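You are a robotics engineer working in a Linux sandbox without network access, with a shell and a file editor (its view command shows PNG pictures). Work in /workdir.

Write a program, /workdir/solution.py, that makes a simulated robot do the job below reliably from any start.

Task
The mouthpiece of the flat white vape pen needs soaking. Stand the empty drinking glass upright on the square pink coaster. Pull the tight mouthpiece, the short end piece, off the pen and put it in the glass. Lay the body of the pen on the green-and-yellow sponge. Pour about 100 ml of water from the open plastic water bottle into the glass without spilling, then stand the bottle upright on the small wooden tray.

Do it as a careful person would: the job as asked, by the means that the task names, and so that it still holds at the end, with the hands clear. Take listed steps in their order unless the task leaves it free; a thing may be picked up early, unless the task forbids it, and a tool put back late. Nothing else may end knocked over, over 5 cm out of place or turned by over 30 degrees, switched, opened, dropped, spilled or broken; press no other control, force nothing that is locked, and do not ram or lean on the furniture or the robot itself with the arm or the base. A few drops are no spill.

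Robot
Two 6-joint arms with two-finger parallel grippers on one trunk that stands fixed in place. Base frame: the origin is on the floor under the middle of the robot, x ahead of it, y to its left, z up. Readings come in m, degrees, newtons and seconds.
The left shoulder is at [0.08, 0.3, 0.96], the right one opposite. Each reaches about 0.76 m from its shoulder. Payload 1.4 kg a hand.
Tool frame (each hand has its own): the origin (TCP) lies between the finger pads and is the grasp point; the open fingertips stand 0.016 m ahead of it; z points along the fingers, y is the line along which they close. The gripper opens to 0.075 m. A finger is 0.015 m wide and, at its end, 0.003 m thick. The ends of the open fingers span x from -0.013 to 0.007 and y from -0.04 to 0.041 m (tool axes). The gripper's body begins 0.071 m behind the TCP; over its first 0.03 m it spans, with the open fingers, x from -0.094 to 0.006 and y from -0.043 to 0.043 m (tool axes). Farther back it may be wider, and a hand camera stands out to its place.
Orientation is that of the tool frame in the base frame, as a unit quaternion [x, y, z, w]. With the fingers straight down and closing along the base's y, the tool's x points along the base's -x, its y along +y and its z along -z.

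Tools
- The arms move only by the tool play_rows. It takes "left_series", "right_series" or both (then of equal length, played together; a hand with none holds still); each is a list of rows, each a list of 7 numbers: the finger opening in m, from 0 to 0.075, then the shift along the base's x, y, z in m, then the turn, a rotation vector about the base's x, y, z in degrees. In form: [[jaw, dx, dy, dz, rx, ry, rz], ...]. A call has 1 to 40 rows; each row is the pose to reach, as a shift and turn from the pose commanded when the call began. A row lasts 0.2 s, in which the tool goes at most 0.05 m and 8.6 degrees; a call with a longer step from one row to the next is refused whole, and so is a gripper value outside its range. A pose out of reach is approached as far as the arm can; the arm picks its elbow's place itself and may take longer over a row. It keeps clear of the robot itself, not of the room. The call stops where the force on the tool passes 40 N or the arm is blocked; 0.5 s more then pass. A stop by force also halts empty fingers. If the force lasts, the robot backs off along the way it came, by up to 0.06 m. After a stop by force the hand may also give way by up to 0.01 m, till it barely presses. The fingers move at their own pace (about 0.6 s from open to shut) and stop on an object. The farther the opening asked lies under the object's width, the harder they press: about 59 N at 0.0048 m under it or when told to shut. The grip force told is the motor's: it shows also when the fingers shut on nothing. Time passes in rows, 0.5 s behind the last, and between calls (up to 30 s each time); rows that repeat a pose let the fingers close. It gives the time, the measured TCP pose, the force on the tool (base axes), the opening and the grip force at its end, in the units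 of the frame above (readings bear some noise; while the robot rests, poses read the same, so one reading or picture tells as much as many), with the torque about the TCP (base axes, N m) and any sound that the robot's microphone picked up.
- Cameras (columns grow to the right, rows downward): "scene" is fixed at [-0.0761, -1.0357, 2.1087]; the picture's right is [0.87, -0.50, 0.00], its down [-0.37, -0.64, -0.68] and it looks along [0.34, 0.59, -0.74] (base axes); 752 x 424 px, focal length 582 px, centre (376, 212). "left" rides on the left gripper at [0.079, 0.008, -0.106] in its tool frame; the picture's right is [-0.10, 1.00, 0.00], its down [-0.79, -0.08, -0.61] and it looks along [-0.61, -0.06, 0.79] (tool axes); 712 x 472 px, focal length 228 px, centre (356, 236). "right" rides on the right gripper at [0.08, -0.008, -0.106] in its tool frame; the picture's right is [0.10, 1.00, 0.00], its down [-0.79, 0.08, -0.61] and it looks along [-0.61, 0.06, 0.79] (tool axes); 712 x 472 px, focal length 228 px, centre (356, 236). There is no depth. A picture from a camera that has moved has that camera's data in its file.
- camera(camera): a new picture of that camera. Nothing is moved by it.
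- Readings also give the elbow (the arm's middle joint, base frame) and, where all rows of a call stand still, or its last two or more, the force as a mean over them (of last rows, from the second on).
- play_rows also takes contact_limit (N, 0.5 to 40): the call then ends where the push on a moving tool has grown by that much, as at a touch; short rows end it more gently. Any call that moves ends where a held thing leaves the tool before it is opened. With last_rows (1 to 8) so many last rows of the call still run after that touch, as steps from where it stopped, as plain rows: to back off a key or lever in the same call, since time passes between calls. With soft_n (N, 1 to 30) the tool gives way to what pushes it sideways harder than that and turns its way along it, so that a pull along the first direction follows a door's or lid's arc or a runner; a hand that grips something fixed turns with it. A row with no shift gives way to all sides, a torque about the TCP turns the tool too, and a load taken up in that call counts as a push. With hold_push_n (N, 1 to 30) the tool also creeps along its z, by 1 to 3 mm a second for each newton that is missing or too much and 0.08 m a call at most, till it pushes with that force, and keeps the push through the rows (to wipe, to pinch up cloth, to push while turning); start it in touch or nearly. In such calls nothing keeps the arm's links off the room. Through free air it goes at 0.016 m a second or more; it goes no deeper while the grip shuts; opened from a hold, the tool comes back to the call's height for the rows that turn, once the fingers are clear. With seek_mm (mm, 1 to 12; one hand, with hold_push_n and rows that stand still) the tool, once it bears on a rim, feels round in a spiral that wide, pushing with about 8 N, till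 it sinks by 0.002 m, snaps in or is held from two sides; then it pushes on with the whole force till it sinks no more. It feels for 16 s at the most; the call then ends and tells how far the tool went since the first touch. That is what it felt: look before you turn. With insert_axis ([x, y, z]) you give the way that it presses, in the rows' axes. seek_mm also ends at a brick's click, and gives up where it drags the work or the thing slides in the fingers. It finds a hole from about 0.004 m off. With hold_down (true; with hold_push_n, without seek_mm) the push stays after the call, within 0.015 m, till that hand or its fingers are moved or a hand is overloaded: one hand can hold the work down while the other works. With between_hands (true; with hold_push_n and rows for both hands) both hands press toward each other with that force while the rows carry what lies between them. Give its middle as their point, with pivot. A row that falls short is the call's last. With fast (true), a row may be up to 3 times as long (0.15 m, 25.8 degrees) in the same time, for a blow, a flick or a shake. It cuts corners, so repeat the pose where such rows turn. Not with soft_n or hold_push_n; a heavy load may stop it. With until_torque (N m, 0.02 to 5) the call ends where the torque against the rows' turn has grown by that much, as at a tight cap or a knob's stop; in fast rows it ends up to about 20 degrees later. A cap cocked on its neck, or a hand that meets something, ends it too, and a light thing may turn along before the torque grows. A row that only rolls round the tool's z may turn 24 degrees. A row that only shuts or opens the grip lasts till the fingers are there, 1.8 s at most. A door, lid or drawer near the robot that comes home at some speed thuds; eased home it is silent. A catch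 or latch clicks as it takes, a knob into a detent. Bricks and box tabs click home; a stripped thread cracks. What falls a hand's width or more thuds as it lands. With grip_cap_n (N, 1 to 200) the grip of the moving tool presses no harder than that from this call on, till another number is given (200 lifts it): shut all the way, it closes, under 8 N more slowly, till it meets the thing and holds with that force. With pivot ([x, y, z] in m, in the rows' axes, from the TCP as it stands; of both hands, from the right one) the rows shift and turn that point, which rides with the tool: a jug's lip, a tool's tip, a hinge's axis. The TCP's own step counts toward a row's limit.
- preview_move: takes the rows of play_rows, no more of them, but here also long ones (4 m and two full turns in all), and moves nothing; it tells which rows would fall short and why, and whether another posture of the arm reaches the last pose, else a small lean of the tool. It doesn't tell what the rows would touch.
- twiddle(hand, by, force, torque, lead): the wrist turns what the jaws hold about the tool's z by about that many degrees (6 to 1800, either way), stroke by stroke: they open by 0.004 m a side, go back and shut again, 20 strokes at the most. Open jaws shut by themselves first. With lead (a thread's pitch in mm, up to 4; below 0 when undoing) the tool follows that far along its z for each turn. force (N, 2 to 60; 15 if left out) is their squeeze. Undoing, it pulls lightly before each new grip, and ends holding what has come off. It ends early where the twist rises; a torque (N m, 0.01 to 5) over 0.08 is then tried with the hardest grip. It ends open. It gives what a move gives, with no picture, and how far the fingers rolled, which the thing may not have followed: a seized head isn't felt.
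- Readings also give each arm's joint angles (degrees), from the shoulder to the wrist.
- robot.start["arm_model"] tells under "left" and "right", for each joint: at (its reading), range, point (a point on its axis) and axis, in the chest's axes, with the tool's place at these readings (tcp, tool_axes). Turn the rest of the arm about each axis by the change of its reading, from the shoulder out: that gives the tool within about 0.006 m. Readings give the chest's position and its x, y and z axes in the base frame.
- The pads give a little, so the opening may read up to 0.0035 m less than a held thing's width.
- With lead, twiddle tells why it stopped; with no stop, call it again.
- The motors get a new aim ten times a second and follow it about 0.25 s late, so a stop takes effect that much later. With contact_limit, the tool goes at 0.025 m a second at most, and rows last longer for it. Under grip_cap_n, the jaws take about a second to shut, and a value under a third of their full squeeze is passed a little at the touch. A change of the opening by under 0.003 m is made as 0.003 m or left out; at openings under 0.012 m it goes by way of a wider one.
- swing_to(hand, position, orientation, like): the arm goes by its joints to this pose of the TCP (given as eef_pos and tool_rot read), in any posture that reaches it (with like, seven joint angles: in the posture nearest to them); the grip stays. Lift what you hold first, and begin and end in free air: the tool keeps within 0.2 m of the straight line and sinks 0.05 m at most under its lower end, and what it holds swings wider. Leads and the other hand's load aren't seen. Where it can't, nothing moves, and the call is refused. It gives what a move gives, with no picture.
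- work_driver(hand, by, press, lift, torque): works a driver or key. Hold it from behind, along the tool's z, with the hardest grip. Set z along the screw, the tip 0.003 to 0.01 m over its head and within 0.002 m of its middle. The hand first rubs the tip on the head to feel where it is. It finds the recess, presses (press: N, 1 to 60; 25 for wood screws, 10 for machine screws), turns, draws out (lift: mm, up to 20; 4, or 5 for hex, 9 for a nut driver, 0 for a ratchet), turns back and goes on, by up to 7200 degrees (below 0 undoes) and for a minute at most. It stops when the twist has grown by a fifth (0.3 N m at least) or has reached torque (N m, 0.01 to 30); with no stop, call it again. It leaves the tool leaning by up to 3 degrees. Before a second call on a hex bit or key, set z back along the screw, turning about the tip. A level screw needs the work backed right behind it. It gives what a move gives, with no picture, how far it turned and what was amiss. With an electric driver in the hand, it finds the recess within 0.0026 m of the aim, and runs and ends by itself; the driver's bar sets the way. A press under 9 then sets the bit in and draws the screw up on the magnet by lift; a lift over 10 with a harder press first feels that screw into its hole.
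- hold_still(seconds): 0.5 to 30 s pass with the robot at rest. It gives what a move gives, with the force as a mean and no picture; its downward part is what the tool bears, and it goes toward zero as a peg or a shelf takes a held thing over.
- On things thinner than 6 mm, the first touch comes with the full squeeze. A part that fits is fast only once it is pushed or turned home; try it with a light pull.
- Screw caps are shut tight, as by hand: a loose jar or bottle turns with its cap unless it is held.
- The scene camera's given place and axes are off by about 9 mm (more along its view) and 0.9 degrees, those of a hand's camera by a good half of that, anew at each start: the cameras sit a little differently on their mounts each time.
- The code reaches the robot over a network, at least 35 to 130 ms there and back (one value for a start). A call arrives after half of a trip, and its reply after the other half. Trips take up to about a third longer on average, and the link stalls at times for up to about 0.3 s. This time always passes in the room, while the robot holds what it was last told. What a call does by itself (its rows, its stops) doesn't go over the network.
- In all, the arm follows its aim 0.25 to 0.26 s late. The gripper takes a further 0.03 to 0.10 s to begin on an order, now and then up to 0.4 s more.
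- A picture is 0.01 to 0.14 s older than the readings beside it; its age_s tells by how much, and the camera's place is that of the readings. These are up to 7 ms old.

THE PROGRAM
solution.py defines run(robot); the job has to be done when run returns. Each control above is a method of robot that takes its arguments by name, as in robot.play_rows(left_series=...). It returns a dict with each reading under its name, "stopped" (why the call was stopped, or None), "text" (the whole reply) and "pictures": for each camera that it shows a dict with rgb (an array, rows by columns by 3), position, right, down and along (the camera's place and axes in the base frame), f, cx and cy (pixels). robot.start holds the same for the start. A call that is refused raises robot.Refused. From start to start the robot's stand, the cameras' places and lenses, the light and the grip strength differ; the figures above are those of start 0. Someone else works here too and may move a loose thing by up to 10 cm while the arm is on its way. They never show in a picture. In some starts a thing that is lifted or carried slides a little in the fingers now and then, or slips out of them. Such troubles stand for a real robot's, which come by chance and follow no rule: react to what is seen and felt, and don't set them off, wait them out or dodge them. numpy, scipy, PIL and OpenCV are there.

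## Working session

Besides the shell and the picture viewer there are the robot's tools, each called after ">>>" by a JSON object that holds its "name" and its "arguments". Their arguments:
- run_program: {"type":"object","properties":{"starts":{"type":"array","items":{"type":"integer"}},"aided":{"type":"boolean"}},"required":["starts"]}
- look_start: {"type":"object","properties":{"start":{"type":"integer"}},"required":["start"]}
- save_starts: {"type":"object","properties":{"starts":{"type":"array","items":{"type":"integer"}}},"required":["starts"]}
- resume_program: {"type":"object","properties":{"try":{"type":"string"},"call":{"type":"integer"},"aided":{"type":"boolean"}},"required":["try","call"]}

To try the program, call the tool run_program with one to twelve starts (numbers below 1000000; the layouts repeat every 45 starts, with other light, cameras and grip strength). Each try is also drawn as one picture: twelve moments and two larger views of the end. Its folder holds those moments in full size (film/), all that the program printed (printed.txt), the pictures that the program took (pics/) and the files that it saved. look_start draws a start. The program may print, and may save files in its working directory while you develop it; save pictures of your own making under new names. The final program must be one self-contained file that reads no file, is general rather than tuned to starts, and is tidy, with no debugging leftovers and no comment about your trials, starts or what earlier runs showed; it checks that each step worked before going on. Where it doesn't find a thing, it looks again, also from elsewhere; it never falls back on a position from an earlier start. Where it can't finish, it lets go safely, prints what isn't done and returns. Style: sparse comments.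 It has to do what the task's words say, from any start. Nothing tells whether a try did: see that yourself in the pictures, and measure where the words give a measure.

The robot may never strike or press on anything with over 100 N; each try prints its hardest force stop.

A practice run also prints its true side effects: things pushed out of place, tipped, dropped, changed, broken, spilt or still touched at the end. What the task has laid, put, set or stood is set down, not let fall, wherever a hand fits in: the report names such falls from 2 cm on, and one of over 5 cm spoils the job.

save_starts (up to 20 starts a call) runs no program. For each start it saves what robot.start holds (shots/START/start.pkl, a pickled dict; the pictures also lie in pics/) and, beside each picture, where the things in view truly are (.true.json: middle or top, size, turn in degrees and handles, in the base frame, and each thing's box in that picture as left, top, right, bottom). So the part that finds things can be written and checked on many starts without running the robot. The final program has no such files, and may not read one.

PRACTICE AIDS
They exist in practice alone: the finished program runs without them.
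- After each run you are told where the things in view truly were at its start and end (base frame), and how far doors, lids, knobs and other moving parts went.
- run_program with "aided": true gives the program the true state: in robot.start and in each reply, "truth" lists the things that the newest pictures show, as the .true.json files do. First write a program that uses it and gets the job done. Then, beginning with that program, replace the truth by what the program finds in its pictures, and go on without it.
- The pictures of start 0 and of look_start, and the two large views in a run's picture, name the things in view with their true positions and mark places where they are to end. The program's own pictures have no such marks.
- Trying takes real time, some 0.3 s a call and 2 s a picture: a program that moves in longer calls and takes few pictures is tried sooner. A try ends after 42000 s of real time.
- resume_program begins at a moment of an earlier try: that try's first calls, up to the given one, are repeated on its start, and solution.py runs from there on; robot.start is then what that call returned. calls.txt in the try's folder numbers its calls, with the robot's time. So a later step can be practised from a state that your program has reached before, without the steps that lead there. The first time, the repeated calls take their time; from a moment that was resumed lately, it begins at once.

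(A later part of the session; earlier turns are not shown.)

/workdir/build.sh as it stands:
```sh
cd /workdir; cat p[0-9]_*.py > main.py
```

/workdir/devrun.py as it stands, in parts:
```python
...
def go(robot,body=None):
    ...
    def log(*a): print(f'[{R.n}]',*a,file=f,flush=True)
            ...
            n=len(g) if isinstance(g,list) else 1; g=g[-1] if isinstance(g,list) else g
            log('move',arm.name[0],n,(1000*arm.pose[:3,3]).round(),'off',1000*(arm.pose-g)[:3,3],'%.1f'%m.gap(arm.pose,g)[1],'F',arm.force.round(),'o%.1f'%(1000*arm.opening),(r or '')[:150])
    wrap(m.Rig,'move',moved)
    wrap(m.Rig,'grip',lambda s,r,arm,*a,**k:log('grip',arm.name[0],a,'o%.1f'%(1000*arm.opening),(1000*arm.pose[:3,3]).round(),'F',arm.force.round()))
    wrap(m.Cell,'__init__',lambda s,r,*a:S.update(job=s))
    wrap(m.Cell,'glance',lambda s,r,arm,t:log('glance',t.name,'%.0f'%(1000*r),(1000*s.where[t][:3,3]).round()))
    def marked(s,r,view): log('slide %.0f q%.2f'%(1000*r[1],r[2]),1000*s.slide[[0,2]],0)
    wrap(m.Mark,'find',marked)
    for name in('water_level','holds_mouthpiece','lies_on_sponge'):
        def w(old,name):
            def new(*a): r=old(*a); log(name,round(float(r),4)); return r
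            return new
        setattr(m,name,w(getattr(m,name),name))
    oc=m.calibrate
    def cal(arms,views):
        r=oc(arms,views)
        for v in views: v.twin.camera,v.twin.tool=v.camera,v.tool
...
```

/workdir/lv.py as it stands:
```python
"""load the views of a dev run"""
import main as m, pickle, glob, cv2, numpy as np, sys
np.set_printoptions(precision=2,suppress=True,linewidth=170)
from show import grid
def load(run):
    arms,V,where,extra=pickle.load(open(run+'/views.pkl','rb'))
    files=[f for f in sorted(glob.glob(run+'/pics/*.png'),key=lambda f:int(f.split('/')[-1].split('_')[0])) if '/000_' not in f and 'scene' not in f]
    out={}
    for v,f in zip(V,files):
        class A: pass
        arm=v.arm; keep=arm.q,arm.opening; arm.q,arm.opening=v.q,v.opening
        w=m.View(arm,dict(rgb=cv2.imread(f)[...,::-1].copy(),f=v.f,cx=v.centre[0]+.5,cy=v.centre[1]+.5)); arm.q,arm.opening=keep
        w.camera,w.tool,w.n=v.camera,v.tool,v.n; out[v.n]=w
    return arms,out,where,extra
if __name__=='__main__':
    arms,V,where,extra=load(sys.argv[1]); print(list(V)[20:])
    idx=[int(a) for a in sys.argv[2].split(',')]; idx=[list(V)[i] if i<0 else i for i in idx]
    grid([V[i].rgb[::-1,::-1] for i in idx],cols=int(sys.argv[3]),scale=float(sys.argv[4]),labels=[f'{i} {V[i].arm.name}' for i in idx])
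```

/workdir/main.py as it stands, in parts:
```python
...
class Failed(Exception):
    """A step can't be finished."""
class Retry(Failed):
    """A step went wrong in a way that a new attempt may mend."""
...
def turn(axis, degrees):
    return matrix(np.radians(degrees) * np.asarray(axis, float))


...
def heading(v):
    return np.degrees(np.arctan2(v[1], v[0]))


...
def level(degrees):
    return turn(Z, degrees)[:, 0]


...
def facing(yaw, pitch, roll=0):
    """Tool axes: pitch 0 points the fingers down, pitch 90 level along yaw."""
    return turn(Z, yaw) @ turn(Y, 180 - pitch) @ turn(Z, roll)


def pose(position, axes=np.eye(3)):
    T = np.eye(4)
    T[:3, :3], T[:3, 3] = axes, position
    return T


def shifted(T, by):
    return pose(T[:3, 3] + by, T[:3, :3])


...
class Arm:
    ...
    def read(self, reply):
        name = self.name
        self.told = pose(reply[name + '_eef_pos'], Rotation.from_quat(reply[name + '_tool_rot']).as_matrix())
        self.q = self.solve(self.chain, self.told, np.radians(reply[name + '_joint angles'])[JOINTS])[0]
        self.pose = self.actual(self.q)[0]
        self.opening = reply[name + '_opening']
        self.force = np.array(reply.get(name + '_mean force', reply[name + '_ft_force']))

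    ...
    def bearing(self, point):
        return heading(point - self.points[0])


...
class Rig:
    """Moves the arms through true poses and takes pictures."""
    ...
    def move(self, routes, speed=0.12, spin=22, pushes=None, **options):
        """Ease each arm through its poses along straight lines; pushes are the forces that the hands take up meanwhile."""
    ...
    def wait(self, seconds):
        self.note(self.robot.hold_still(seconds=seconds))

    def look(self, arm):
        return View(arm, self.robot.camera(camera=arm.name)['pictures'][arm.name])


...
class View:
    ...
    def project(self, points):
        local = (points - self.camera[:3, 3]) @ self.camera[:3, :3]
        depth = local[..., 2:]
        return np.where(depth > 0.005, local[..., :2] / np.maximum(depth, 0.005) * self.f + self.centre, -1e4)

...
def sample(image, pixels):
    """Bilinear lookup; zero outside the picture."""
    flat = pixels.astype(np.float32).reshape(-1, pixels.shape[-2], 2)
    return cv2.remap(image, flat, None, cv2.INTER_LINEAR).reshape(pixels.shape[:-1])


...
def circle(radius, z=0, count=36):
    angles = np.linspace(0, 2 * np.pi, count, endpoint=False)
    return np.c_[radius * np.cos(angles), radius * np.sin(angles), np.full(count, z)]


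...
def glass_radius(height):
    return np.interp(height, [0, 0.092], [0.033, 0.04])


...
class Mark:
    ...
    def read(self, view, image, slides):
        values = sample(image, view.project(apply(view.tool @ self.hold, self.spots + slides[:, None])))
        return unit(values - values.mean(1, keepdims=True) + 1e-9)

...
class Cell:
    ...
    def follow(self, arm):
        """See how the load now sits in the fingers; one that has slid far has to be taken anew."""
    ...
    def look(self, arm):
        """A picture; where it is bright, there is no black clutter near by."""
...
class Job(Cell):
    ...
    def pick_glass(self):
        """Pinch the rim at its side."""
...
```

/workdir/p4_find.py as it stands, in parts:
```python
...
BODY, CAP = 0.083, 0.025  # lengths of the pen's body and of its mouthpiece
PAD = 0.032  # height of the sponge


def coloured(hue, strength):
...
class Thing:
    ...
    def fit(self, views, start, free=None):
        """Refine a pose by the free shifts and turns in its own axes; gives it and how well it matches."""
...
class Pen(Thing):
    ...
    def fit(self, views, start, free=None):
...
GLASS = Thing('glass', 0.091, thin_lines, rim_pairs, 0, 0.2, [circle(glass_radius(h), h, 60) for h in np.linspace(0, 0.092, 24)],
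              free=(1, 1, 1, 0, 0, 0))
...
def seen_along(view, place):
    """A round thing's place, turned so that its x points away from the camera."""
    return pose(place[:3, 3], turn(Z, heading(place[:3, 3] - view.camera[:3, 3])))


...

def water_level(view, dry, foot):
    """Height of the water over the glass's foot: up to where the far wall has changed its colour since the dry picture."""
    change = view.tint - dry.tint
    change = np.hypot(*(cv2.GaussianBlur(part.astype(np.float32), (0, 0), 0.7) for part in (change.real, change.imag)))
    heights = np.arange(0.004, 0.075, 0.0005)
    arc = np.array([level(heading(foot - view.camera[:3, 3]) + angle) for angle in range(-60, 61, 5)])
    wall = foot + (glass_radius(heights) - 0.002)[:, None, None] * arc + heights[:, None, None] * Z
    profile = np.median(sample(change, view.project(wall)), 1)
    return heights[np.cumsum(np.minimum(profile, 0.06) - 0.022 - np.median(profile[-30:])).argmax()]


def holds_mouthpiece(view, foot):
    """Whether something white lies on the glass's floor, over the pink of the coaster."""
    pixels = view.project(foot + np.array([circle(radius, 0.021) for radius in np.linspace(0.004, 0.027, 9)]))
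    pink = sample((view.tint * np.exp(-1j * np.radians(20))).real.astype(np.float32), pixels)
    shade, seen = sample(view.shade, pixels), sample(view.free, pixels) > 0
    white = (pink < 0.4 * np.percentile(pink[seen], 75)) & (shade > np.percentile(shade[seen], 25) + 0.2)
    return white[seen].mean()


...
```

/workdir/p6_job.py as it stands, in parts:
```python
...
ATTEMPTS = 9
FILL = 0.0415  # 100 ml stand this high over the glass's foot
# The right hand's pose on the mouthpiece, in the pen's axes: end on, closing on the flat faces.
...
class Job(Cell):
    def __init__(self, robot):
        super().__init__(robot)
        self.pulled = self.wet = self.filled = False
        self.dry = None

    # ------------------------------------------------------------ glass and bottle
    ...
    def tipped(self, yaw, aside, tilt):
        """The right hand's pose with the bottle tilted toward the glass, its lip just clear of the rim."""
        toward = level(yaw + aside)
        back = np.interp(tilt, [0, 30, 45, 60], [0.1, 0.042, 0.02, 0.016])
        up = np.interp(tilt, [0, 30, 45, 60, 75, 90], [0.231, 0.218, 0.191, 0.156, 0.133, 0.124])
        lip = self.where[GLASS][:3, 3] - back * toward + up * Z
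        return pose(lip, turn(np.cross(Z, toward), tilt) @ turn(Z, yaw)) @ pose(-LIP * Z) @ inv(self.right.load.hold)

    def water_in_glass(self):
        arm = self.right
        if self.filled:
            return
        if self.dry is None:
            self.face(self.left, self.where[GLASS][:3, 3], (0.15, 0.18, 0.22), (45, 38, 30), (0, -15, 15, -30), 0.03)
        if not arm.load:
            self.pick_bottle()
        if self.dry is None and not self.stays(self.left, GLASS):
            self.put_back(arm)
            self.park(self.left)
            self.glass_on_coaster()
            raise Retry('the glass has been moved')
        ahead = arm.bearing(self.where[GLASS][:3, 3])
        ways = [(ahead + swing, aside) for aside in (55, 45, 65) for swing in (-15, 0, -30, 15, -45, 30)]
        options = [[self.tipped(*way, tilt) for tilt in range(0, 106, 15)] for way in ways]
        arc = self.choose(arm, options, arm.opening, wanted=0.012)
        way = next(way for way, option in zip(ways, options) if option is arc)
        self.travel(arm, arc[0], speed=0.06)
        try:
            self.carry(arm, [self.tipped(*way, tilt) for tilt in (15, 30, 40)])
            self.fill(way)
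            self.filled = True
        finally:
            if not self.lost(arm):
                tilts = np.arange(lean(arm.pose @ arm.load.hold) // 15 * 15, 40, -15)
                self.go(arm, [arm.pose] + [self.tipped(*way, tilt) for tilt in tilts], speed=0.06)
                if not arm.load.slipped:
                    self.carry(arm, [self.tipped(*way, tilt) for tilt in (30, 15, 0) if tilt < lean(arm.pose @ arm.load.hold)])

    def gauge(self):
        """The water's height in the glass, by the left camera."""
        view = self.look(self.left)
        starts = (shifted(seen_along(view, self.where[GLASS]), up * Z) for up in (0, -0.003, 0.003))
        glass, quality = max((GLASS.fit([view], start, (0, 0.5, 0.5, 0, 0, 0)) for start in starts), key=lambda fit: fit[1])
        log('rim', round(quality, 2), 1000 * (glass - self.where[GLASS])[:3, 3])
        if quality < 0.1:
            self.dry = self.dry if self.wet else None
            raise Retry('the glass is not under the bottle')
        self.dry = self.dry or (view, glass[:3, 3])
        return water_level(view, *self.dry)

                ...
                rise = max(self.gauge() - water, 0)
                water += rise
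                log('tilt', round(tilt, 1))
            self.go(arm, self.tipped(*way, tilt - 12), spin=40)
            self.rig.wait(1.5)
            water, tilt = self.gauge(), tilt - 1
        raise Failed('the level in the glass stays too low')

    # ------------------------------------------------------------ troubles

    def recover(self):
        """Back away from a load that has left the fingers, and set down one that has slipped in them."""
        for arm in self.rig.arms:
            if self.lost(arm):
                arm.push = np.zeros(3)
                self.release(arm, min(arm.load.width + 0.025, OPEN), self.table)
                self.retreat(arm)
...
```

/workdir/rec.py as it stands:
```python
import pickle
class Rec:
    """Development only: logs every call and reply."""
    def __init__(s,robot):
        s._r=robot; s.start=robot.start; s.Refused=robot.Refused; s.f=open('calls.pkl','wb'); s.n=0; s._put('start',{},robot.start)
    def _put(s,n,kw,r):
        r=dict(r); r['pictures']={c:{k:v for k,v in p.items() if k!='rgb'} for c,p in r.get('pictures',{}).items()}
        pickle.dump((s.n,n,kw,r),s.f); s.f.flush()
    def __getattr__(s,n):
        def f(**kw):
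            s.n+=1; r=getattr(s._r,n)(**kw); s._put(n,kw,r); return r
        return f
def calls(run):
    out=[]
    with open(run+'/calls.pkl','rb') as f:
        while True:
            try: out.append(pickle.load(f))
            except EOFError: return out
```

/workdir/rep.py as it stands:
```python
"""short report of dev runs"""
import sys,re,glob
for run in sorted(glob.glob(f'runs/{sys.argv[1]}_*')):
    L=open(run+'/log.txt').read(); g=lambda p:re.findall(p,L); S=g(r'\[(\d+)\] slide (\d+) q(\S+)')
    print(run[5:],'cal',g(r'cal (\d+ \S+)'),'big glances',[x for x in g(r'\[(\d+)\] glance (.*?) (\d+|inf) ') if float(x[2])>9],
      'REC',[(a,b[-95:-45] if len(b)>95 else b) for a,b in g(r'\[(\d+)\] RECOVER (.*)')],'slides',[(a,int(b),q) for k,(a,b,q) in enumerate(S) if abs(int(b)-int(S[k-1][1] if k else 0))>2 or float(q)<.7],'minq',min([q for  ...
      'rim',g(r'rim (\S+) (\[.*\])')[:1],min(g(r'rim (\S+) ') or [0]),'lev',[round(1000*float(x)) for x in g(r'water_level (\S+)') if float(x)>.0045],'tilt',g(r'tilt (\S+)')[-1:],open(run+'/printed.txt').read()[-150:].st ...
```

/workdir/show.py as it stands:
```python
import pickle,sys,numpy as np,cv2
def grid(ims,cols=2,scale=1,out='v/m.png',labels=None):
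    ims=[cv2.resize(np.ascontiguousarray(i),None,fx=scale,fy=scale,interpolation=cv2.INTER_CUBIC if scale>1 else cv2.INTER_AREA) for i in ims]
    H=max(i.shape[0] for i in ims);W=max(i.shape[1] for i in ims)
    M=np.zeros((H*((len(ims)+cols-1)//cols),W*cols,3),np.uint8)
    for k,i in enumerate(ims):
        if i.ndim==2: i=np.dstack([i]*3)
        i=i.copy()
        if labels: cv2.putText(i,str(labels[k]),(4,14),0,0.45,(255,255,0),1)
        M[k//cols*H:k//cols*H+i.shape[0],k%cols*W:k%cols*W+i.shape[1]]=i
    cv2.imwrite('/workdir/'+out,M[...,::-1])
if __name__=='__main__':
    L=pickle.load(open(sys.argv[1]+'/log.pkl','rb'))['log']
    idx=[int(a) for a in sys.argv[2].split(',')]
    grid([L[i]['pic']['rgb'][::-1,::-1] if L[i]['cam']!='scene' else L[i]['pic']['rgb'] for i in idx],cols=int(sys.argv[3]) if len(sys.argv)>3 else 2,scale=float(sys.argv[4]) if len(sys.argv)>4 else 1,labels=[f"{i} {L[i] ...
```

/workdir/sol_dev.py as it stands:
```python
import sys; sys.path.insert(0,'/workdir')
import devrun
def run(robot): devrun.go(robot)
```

View /workdir/v/m.png

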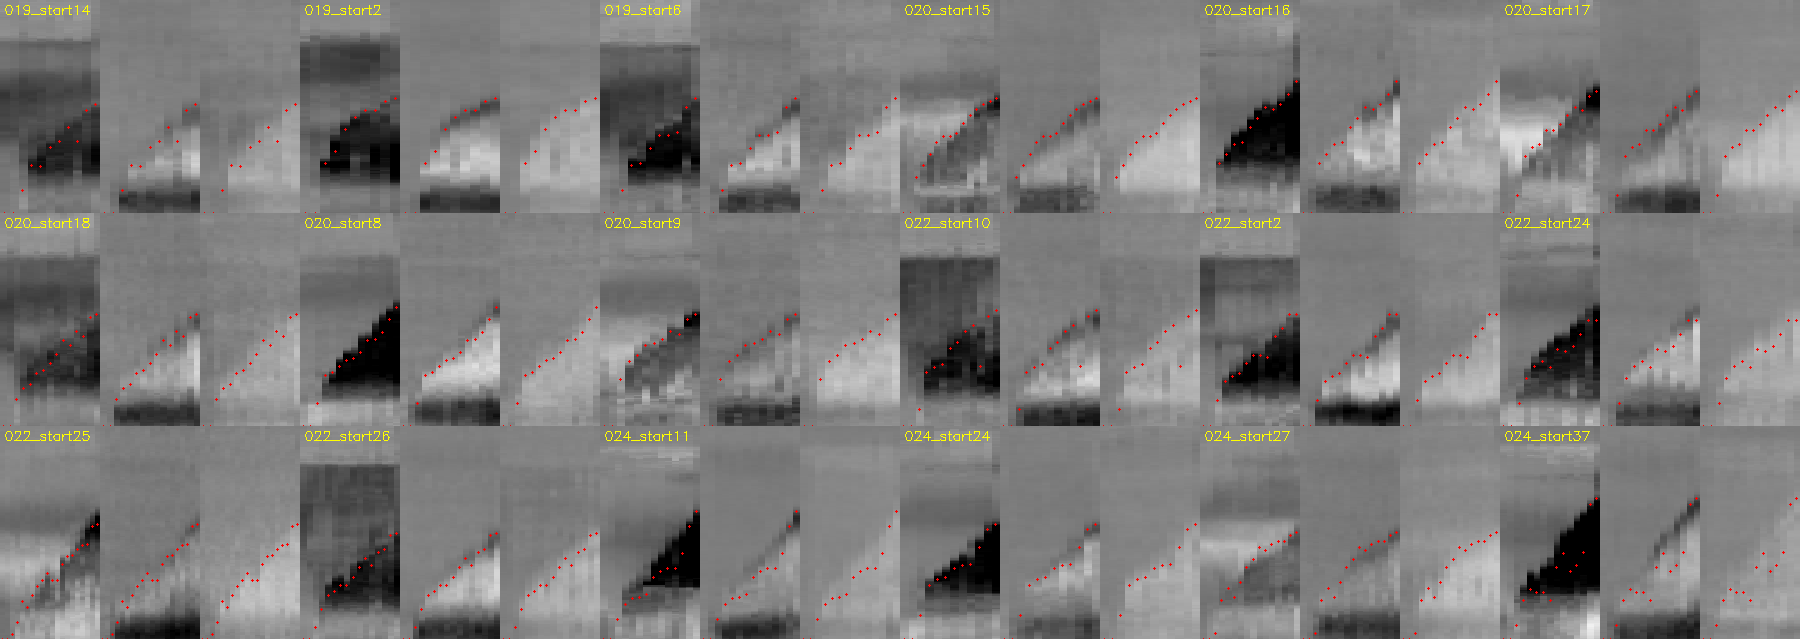

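```bash
cd /workdir && cat > t57.py <<'E'
import pickle,sys,numpy as np,main as m,cv2
from show import grid
from scipy import ndimage
D=pickle.load(open('pours.pkl','rb')); ims=[];lab=[]
H=np.arange(0.004,0.075,0.0005)
def prof(view,dry,foot):
    arc=np.array([m.level(m.heading(foot-view.camera[:3,3])+a) for a in range(-60,61,5)])
    px=view.project(foot+(m.glass_radius(H)-.002)[:,None,None]*arc+H[:,None,None]*m.Z)
    d=view.tint-dry.tint
    F=(dry.shade-view.shade)/.3+(d.imag-d.real)/.08
    return np.median(m.sample(F.astype(np.float32),px),1)
for run,(foot,W,end) in list(D.items())[int(sys.argv[1]):]:
    dry=W[0]; A=[];R=[]; k0=max(0,next(k for k,w in enumerate(W) if w.old>.005)-3); pre=[]
    for k,w in enumerate(W):
        p=prof(w,dry,foot); e=np.convolve(np.clip(p,-.5,1.5),[-1/6]*6+[1/6]*6,'same'); e[:16]=e[-6:]=0
        h=H[e.argmax()]; 
        if w.old<.005: dry=w; pre.append(e.max())
        if k>=k0: A.append(p); R.append((h,e.max(),w.old))
    A=np.array(A).T[::-1]; I=cv2.resize(np.uint8(np.clip(np.dstack([60+90*A]*3),0,255)),(290,284),interpolation=cv2.INTER_NEAREST)
    for k,(h,s,o) in enumerate(R):
        x=int((k+.5)*290/len(R)); cv2.circle(I,(x-2,int(284-(o-.004)*4000)),1,(255,0,0),-1); cv2.circle(I,(x+2,int(284-(h-.004)*4000)),2,(0,255,0) if s>.4 else (0,0,255),-1)
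    ims.append(I); lab.append(run[5:]); print(run[5:],'dry %.2f'%max(pre),'wet min %.2f'%min(s for h,s,o in R[5:]),'end %.1f old %.1f'%(1000*R[-1][0],1000*R[-1][2]),end and '%.1f %s'%(1000*end[0]-754,end[1]),'footz %.1f'%(1000*foot[2]))
grid(ims,cols=6,scale=1,labels=lab)
E
python t57.py 0
```

```text
019_start14 dry 0.06 wet min 0.55 end 40.0 old 40.0 33.0 90 footz 753.7
019_start2 dry 0.09 wet min 0.74 end 41.0 old 42.0 24.0 0 footz 752.1
019_start6 dry 0.16 wet min 0.79 end 42.0 old 42.0 35.0 90 footz 753.0
020_start15 dry 0.12 wet min 0.42 end 43.0 old 42.0 35.0 90 footz 752.6
020_start16 dry 0.09 wet min 0.83 end 48.5 old 48.0 36.0 90 footz 750.7
020_start17 dry 0.10 wet min 0.59 end 46.0 old 44.5 39.0 90 footz 751.1
020_start18 dry 0.10 wet min 0.24 end 41.0 old 41.0 34.0 90 footz 753.0
020_start8 dry 0.09 wet min 0.51 end 44.5 old 43.5 37.0 90 footz 751.9
020_start9 dry 0.15 wet min 0.80 end 41.5 old 41.0 35.0 90 footz 750.8
022_start10 dry 0.09 wet min 0.52 end 41.5 old 42.5 28.0 5 footz 753.0
022_start2 dry 0.07 wet min 0.68 end 40.5 old 41.0 18.0 90 footz 752.6
022_start24 dry 0.11 wet min 0.69 end 42.5 old 39.0 36.0 90 footz 749.4
022_start25 dry 0.13 wet min 0.16 end 44.5 old 42.0 18.0 90 footz 746.0
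022_start26 dry 0.07 wet min 0.21 end 39.0 old 39.0 34.0 90 footz 751.9
024_start11 dry 0.05 wet min 0.55 end 47.5 old 46.5 40.0 90 footz 752.1
024_start24 dry 0.12 wet min 0.58 end 43.0 old 42.0 30.0 5 footz 749.7
024_start27 dry 0.10 wet min 0.18 end 40.5 old 39.5 34.0 90 footz 750.3
024_start37 dry 0.10 wet min 0.88 end 51.5 old 51.0 45.0 90 footz 752.9
```

View /workdir/v/m.png

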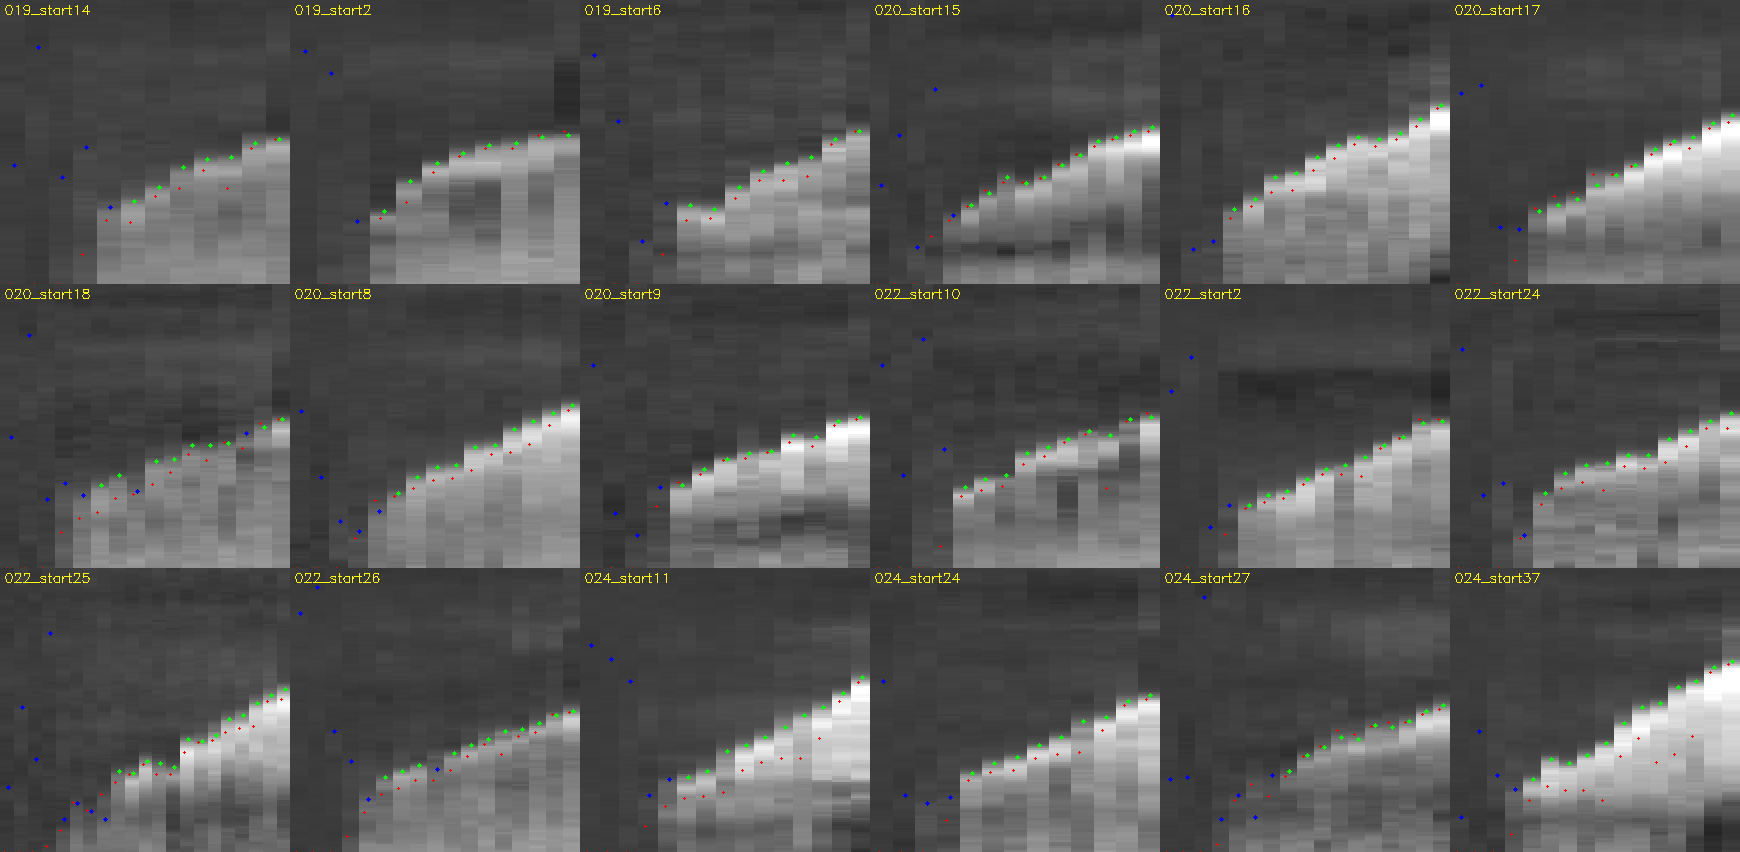

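```bash
cd /workdir && cat > solution.py <<'E'
import sys; sys.path.insert(0,'/workdir')
import main as m, numpy as np, pickle
m.log=lambda *a:None
def run(robot):
    run=open('/workdir/resume.txt').read().strip()
    arms,V,where,extra=pickle.load(open(f'/workdir/runs/{run}/views.pkl','rb'))
    job=m.Job.__new__(m.Job); rig=m.Rig.__new__(m.Rig); rig.robot=robot; rig.arms=tuple(arms); rig.left,rig.right=arms; rig.heard=''
    job.rig=rig; job.left,job.right=arms; job.__dict__.update(extra)
    job.where={t:where[t.name] for t in m.THINGS+(m.PEN_BODY,) if t.name in where}
    try: job.pick_glass()
    except m.Retry as e: print(e)
    arm=job.right; rig.move({arm:m.shifted(arm.pose,[-.03,0,.12])},speed=.05)
    T=arm.pose; g=(T@arm.load.hold)[:3,3]; rig.move({arm:m.pose(T[:3,3]+[0,0,.03],m.facing(arm.bearing(g),88))},spin=15)
    T=arm.pose; s=1 if arm.q[5]<0 else -1
    for sign in (s,-s):
        rig.move({arm:[T@m.pose([0,0,0],m.turn(m.Z,sign*a)) for a in (50,100)]},spin=20); rig.wait(4); rig.move({arm:T},spin=40)
E
echo 024_start24 > resume.txt; tail -2 runs/024_start24/calls.txt | cut -c1-100;  tail -1 runs/024_start37/calls.txt | cut -c1-100
```

```text
239 268.4 s play_rows
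240 269.9 s play_rows
245 281.7 s play_rows
```

>>> {"name": "resume_program", "arguments": {"try": "024_start24", "call": 240, "aided": true}}

```text
start 24: the program ran to its end; ended at 323 s after 19 calls; force stops 0; side effects: glass tipped; spilled 102 ml or g; glass is still touched; something was spilt; picture: runs/025_start24/film.png
truly, at the start (base frame, m): drinking glass middle [0.53, -0.27, 0.796], turned -90.0 degrees; coaster middle [0.66, -0.15, 0.752], turned -90.0 degrees; vape pen middle [0.509, 0.232, 0.756], turned 68.0 degrees; vape mouthpiece middle [0.559, 0.212, 0.756], turned 68.0 degrees; sponge middle [0.5, -0.14, 0.766]; water bottle middle [0.67, -0.31, 0.856], turned -90.0 degrees; wooden tray middle [0.53, -0.4, 0.756], turned 0.0 degrees; end of the coiled cable middle [0.446, 0.318, 0.756], turned -79.0 degrees; headphone cable middle [0.443, 0.25, 0.655]; studio headphones middle [0.532, 0.045, 0.792], turned -66.0 degrees; computer mouse middle [0.554, 0.513, 0.763], turned -89.0 degrees; chequered mouse pad middle [0.584, 0.472, 0.751], turned -91.0 degrees; menu mouse button middle [0.587, 0.5, 0.764], slid to -0.0 (shut 0.0, open 0.001); main mouse button middle [0.587, 0.527, 0.763], slid to -0.0 (shut 0.0, open 0.001); A5 piano key middle [0.706, 0.281, 0.792], turned to -0.0 degrees (shut 0.0, open 3.0); G5 piano key middle [0.707, 0.307, 0.792], turned to -0.0 degrees (shut 0.0, open 3.0)
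truly, at the end (base frame, m): drinking glass middle [0.631, -0.14, 0.938], turned -81.0 degrees; coaster middle [0.66, -0.15, 0.752], turned -90.0 degrees; vape pen middle [0.498, -0.136, 0.788], turned 31.0 degrees; vape mouthpiece middle [0.635, -0.123, 0.909], turned -40.0 degrees; sponge middle [0.502, -0.142, 0.766]; water bottle middle [0.519, -0.398, 0.86], turned -101.0 degrees; wooden tray middle [0.53, -0.4, 0.756], turned 0.0 degrees; studio headphones middle [0.532, 0.045, 0.792], turned -66.0 degrees; end of the coiled cable middle [0.446, 0.318, 0.756], turned -79.0 degrees; wireless headset middle [0.757, 0.104, 0.79], turned -66.0 degrees; usb stick middle [0.771, -0.317, 0.754], turned -70.0 degrees; music sheet middle [0.88, -0.165, 0.75], its own corners [[0.794, -0.069, 0.75], [0.761, -0.213, 0.75], [0.966, -0.261, 0.751], [0.999, -0.117, 0.751]], 100% lying open; headphone cable middle [0.443, 0.25, 0.655]; patch lead plug middle [0.747, -0.402, 0.755], turned -171.0 degrees; patch lead plug middle [0.872, -0.298, 0.755], turned -81.0 degrees; C6 piano key middle [0.714, 0.235, 0.792], turned to -0.0 degrees (shut 0.0, open 3.0)
truly, parts that move: menu mouse button slides from 0 (shut) to 1 (open) mm: -0 at the start, -0 to -0 on the way, -0 at the end; main mouse button slides from 0 (shut) to 1 (open) mm: -0 at the start, -0 to -0 on the way, -0 at the end; A5 piano key turns from 0 (shut) to 3 (open) degrees: -0 at the start, -0 to -0 on the way, -0 at the end; G5 piano key turns from 0 (shut) to 3 (open) degrees: -0 at the start, -0 to -0 on the way, -0 at the end; B4 piano key turns from 0 (shut) to 3 (open) degrees: -0 at the start, -0 to -0 on the way, -0 at the end; C5 piano key turns from 0 (shut) to 3 (open) degrees: -0 at the start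, -0 to -0 on the way, -0 at the end; A4 piano key turns from 0 (shut) to 3 (open) degrees: -0 at the start, -0 to -0 on the way, -0 at the end; right arrow key slides from 0 (shut) to 1 (open) mm: -0 at the start, -0 to -0 on the way, -0 at the end
```

```bash
cd /workdir; cat > t58.py <<'E'
import pickle,sys,re,numpy as np,main as m,cv2
D=pickle.load(open('pours.pkl','rb'))
for run,(foot,W,end) in D.items():
    disc=foot+np.array([m.circle(r,.012) for r in np.linspace(.01,.028,7)]); px=W[0].project(disc); o=[];dry=W[0]
    for w in W:
        d=[w.tint-r.tint for r in (dry,W[0])]; d=[np.hypot(*(cv2.GaussianBlur(p.astype(np.float32),(0,0),1.2) for p in(x.real,x.imag))) for x in d]
        o.append((w.old,*[np.median(m.sample(x,px)) for x in d]))
        if w.old<.005: dry=w
    o=np.array(o); k=np.argmax(o[:,0]>.005)
    print(run[5:],'dry max',(1000*o[:k-1,1:].max(0)).round(),'around',(1000*o[k-1:k+3,1]).round(),(1000*o[k-1:k+3,2]).round(),'wet min',(1000*o[k+2:,1:].min(0)).round())
E
python t58.py
```

```text
019_start14 dry max [5. 6.] around [24. 33. 39. 43.] [24. 56. 65. 72.] wet min [43. 70.]
019_start2 dry max [16. 13.] around [26. 28. 34. 36.] [37. 70. 75. 75.] wet min [33. 73.]
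019_start6 dry max [ 9. 11.] around [15. 26. 33. 40.] [18. 45. 60. 58.] wet min [40. 58.]
020_start15 dry max [6. 6.] around [13. 20. 23. 32.] [16. 47. 49. 57.] wet min [32. 45.]
020_start16 dry max [18. 19.] around [27. 19. 23. 24.] [35. 56. 65. 62.] wet min [24. 56.]
020_start17 dry max [5. 9.] around [ 7. 29. 40. 53.] [12. 46. 55. 65.] wet min [43. 53.]
020_start18 dry max [8. 9.] around [19. 40. 47. 51.] [18. 63. 71. 77.] wet min [51. 77.]
020_start8 dry max [10. 17.] around [14. 31. 52. 59.] [17. 32. 49. 59.] wet min [56. 56.]
020_start9 dry max [10. 13.] around [26. 24. 31. 32.] [32. 51. 63. 65.] wet min [28. 47.]
022_start10 dry max [7. 6.] around [28. 32. 34. 42.] [27. 61. 68. 73.] wet min [42. 71.]
022_start2 dry max [3. 4.] around [ 6. 23. 41. 49.] [ 8. 32. 57. 72.] wet min [44. 67.]
022_start24 dry max [ 8. 13.] around [33. 31. 38. 36.] [32. 57. 71. 64.] wet min [31. 63.]
022_start25 dry max [ 9. 11.] around [ 7. 19. 39. 42.] [ 9. 24. 43. 46.] wet min [42. 46.]
022_start26 dry max [4. 4.] around [ 8. 41. 56. 62.] [ 9. 51. 72. 74.] wet min [62. 74.]
024_start11 dry max [ 5. 11.] around [19. 26. 34. 44.] [32. 56. 71. 82.] wet min [30. 66.]
024_start24 dry max [ 8. 15.] around [39. 28. 30. 32.] [26. 51. 59. 61.] wet min [32. 61.]
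024_start27 dry max [5. 7.] around [14. 25. 53. 50.] [12. 42. 74. 71.] wet min [50. 70.]
024_start37 dry max [ 7. 13.] around [23. 17. 32. 34.] [33. 52. 74. 74.] wet min [32. 68.]
```

```bash
cd /workdir && python - <<'E'
s=open('p4_find.py').read()
old=s[s.index("def water_level("):s.index("def holds_mouthpiece(")]
new='''def is_wet(view, dry, foot):
    """Whether water has dulled the pink of the coaster under the glass since the dry picture."""
    change = (view.tint - dry.tint).astype(np.complex64)
    pixels = view.project(foot + np.array([circle(radius, FLOOR) for radius in np.linspace(0.01, 0.028, 7)]))
    return np.median(np.hypot(*(sample(cv2.GaussianBlur(part, (0, 0), 1.2), pixels) for part in (change.real, change.imag)))) > 0.028


def water_level(view, dry, foot):
    """Up to what height the glass's far wall has turned darker and bluer than in the dry picture, and how clear that edge is."""
    change = view.tint - dry.tint
    cue = ((dry.shade - view.shade) / 0.3 + (change.imag - change.real) / 0.08).astype(np.float32)
    heights = np.arange(FLOOR, 0.075, 0.0005)
    arc = np.array([level(heading(foot - view.camera[:3, 3]) + angle) for angle in range(-60, 61, 5)])
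    wall = foot + (glass_radius(heights) - 0.002)[:, None, None] * arc + heights[:, None, None] * Z
    profile = np.clip(np.median(sample(cue, view.project(wall)), 1), -0.5, 1.5)
    edges = np.convolve(profile, np.repeat([-1, 1], 6) / 6, 'valid')
    return heights[6 + edges.argmax()], edges.max()


'''
s=s.replace(old,new).replace("PAD = 0.032  # height of the sponge\n","PAD = 0.032  # height of the sponge\nFLOOR = 0.012  # thickness of the glass's base\n")
open('p4_find.py','w').write(s)
s=open('p6_job.py').read()
s=s.replace("FILL = 0.0415 ","FILL = 0.0425 ")
s=s.replace("""        self.pulled = self.wet = self.filled = False
        self.dry = None
""","""        self.pulled = self.filled = False
        self.dry, self.foot = {}, None  # the left camera's pictures before the water came, by tilt, and the glass's place in them
        self.water, self.brink = 0, np.inf  # the level so far, and the tilt at which the flow began
""")
s=s.replace("        if self.dry is None:\n","        if not self.dry:\n").replace("if self.dry is None and not","if not self.dry and not")
old=s[s.index("    def gauge("):s.index("    # ------------------------------------------------------------ troubles")]
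new='''    def gauge(self, tilt):
        """The water's height in the glass by the left camera, against a dry picture in which the bottle cast the same shadow."""
        view = self.look(self.left)
        starts = (shifted(seen_along(view, self.where[GLASS]), up * Z) for up in (0, -0.003, 0.003))
        glass, quality = max((GLASS.fit([view], start, (0, 0.5, 0.5, 0, 0, 0)) for start in starts), key=lambda fit: fit[1])
        log('rim', round(quality, 2), 1000 * (glass - self.where[GLASS])[:3, 3])
        if quality < 0.1:
            self.dry = {}
            raise Retry('the glass is not under the bottle')
        if not self.dry:
            self.dry, self.foot = {tilt: view}, glass[:3, 3]
        water, clarity = water_level(view, self.dry[min(self.dry, key=lambda other: abs(other - tilt))], self.foot)
        wet = is_wet(view, self.dry[min(self.dry)], self.foot)
        log('water_level', round(water, 4), round(clarity, 2), wet)
        if clarity > (0.22 if wet else 0.5):
            return water
        if not wet and tilt < self.brink:
            self.dry[tilt] = view
        return FLOOR * wet

    def fill(self, way):
        """Tilt by small steps while the level is watched; pause to read it calm, and top up if need be."""
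        arm, tilt = self.right, 40
        self.gauge(tilt)
        for _ in range(4):
            rise = 0
            while self.water + 0.5 * rise < FILL - 0.002:
                if tilt > 110:
                    raise Failed('the bottle gives too little water')
                if rise < 0.0015:
                    self.follow(arm)
                    coarse, fine = np.interp(tilt, [45, 75], [5, 2]), np.interp(FILL - self.water, [0.006, 0.014], [0.5, 1])
                    tilt += coarse if tilt < self.brink else fine
                self.go(arm, self.tipped(*way, tilt))
                rise = max(self.gauge(tilt) - self.water, 0)
                self.water += rise
                if rise:
                    self.brink = min(self.brink, tilt)
                log('tilt', round(tilt, 1))
            self.go(arm, self.tipped(*way, tilt - 12), spin=40)
            self.rig.wait(1.5)
            self.water, tilt = max(self.gauge(tilt - 12), self.water - 0.004), tilt - 1
            if self.water > FILL - 0.003:
                return
        raise Failed('the level in the glass stays too low')

'''
s=s.replace(old,new)
open('p6_job.py','w').write(s)
s=open('devrun.py').read().replace("for name in('water_level','holds_mouthpiece'","for name in('holds_mouthpiece'"); open('devrun.py','w').write(s)
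s=open('rep.py').read().replace("""[round(1000*float(x)) for x in g(r'water_level (\\S+)') if float(x)>.0045]""","""[round(1000*float(x)) if float(c)>.22 else '?' for x,c,w in g(r'water_level (\\S+) (\\S+) (\\S+)') if w=='True' or float(c)>.5],'dryclar',max([c for x,c,w in g(r'water_level (\\S+) (\\S+) (\\S+)') if w!='True'] or [0])"""); open('rep.py','w').write(s)
E
sh build.sh; cat > t59.py <<'E'
import pickle,sys,re,numpy as np,main as m,cv2
D=pickle.load(open('pours.pkl','rb'))
for run,(foot,W,end) in D.items():
    tl={int(a):float(b) for a,b in re.findall(r'\[(\d+)\] tilt (\S+)',open(run+'/log.txt').read())}; dry={40:W[0]}; o=[]; t=40; brink=999
    for w in W[1:]:
        tilt=tl.get(w.n,t-12); t=tl.get(w.n,t)
        h,c=m.water_level(w,dry[min(dry,key=lambda x:abs(x-tilt))],foot); wet=m.is_wet(w,W[0],foot)
        if c>(.22 if wet else .5): o.append('%.0f'%(1000*h)+('' if wet else '!')); brink=min(brink,tilt)
        elif wet: o.append('w'); brink=min(brink,tilt)
        elif tilt<brink: dry[tilt]=w
        else: o.append('dry?')
    print(run[5:],' '.join(o),'clar %.2f'%c)
E
python t59.py
```

```text
019_start14 w 23 25 28 33 35 36 39 40 clar 0.84
019_start2 w 22 30 34 36 39 39 41 41 clar 0.74
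019_start6 w 24 23 28 32 34 36 40 43 clar 0.91
020_start15 w 21 24 27 31 29 31 34 36 40 41 42 43 clar 1.03
020_start16 w 23 26 31 32 36 39 41 40 42 45 49 clar 0.95
020_start17 w 22 24 25 29 31 34 38 40 41 44 46 clar 1.05
020_start18 w 22 25 27 23 31 31 35 35 35 38 39 41 clar 0.76
020_start8 w 18 23 27 29 30 34 35 39 41 43 45 clar 1.02
020_start9 w w 25 29 31 33 33 37 37 41 42 clar 1.07
022_start10 w 24 26 27 33 34 36 38 37 41 42 clar 1.06
022_start2 w 20 22 23 26 29 30 32 35 37 40 41 clar 1.07
022_start24 w w 23 27 30 30 32 32 36 38 41 43 clar 0.98
022_start25 w w w 19 24 24 27 25 25 32 32 33 37 38 41 43 45 clar 0.85
022_start26 w 17 23 24 26 w 29 31 32 34 35 36 38 40 clar 1.01
024_start11 w w 22 23 24 29 31 33 35 38 41 44 48 clar 0.99
024_start24 w 24 26 28 31 33 37 38 42 43 clar 1.10
024_start27 w w w w 24 28 30 33 32 36 35 37 39 41 clar 0.93
024_start37 w 20 22 27 26 29 31 36 40 41 45 47 50 52 clar 0.87
```

```bash
cd /workdir && cp sol_dev.py solution.py
```

```text
(no output)
```

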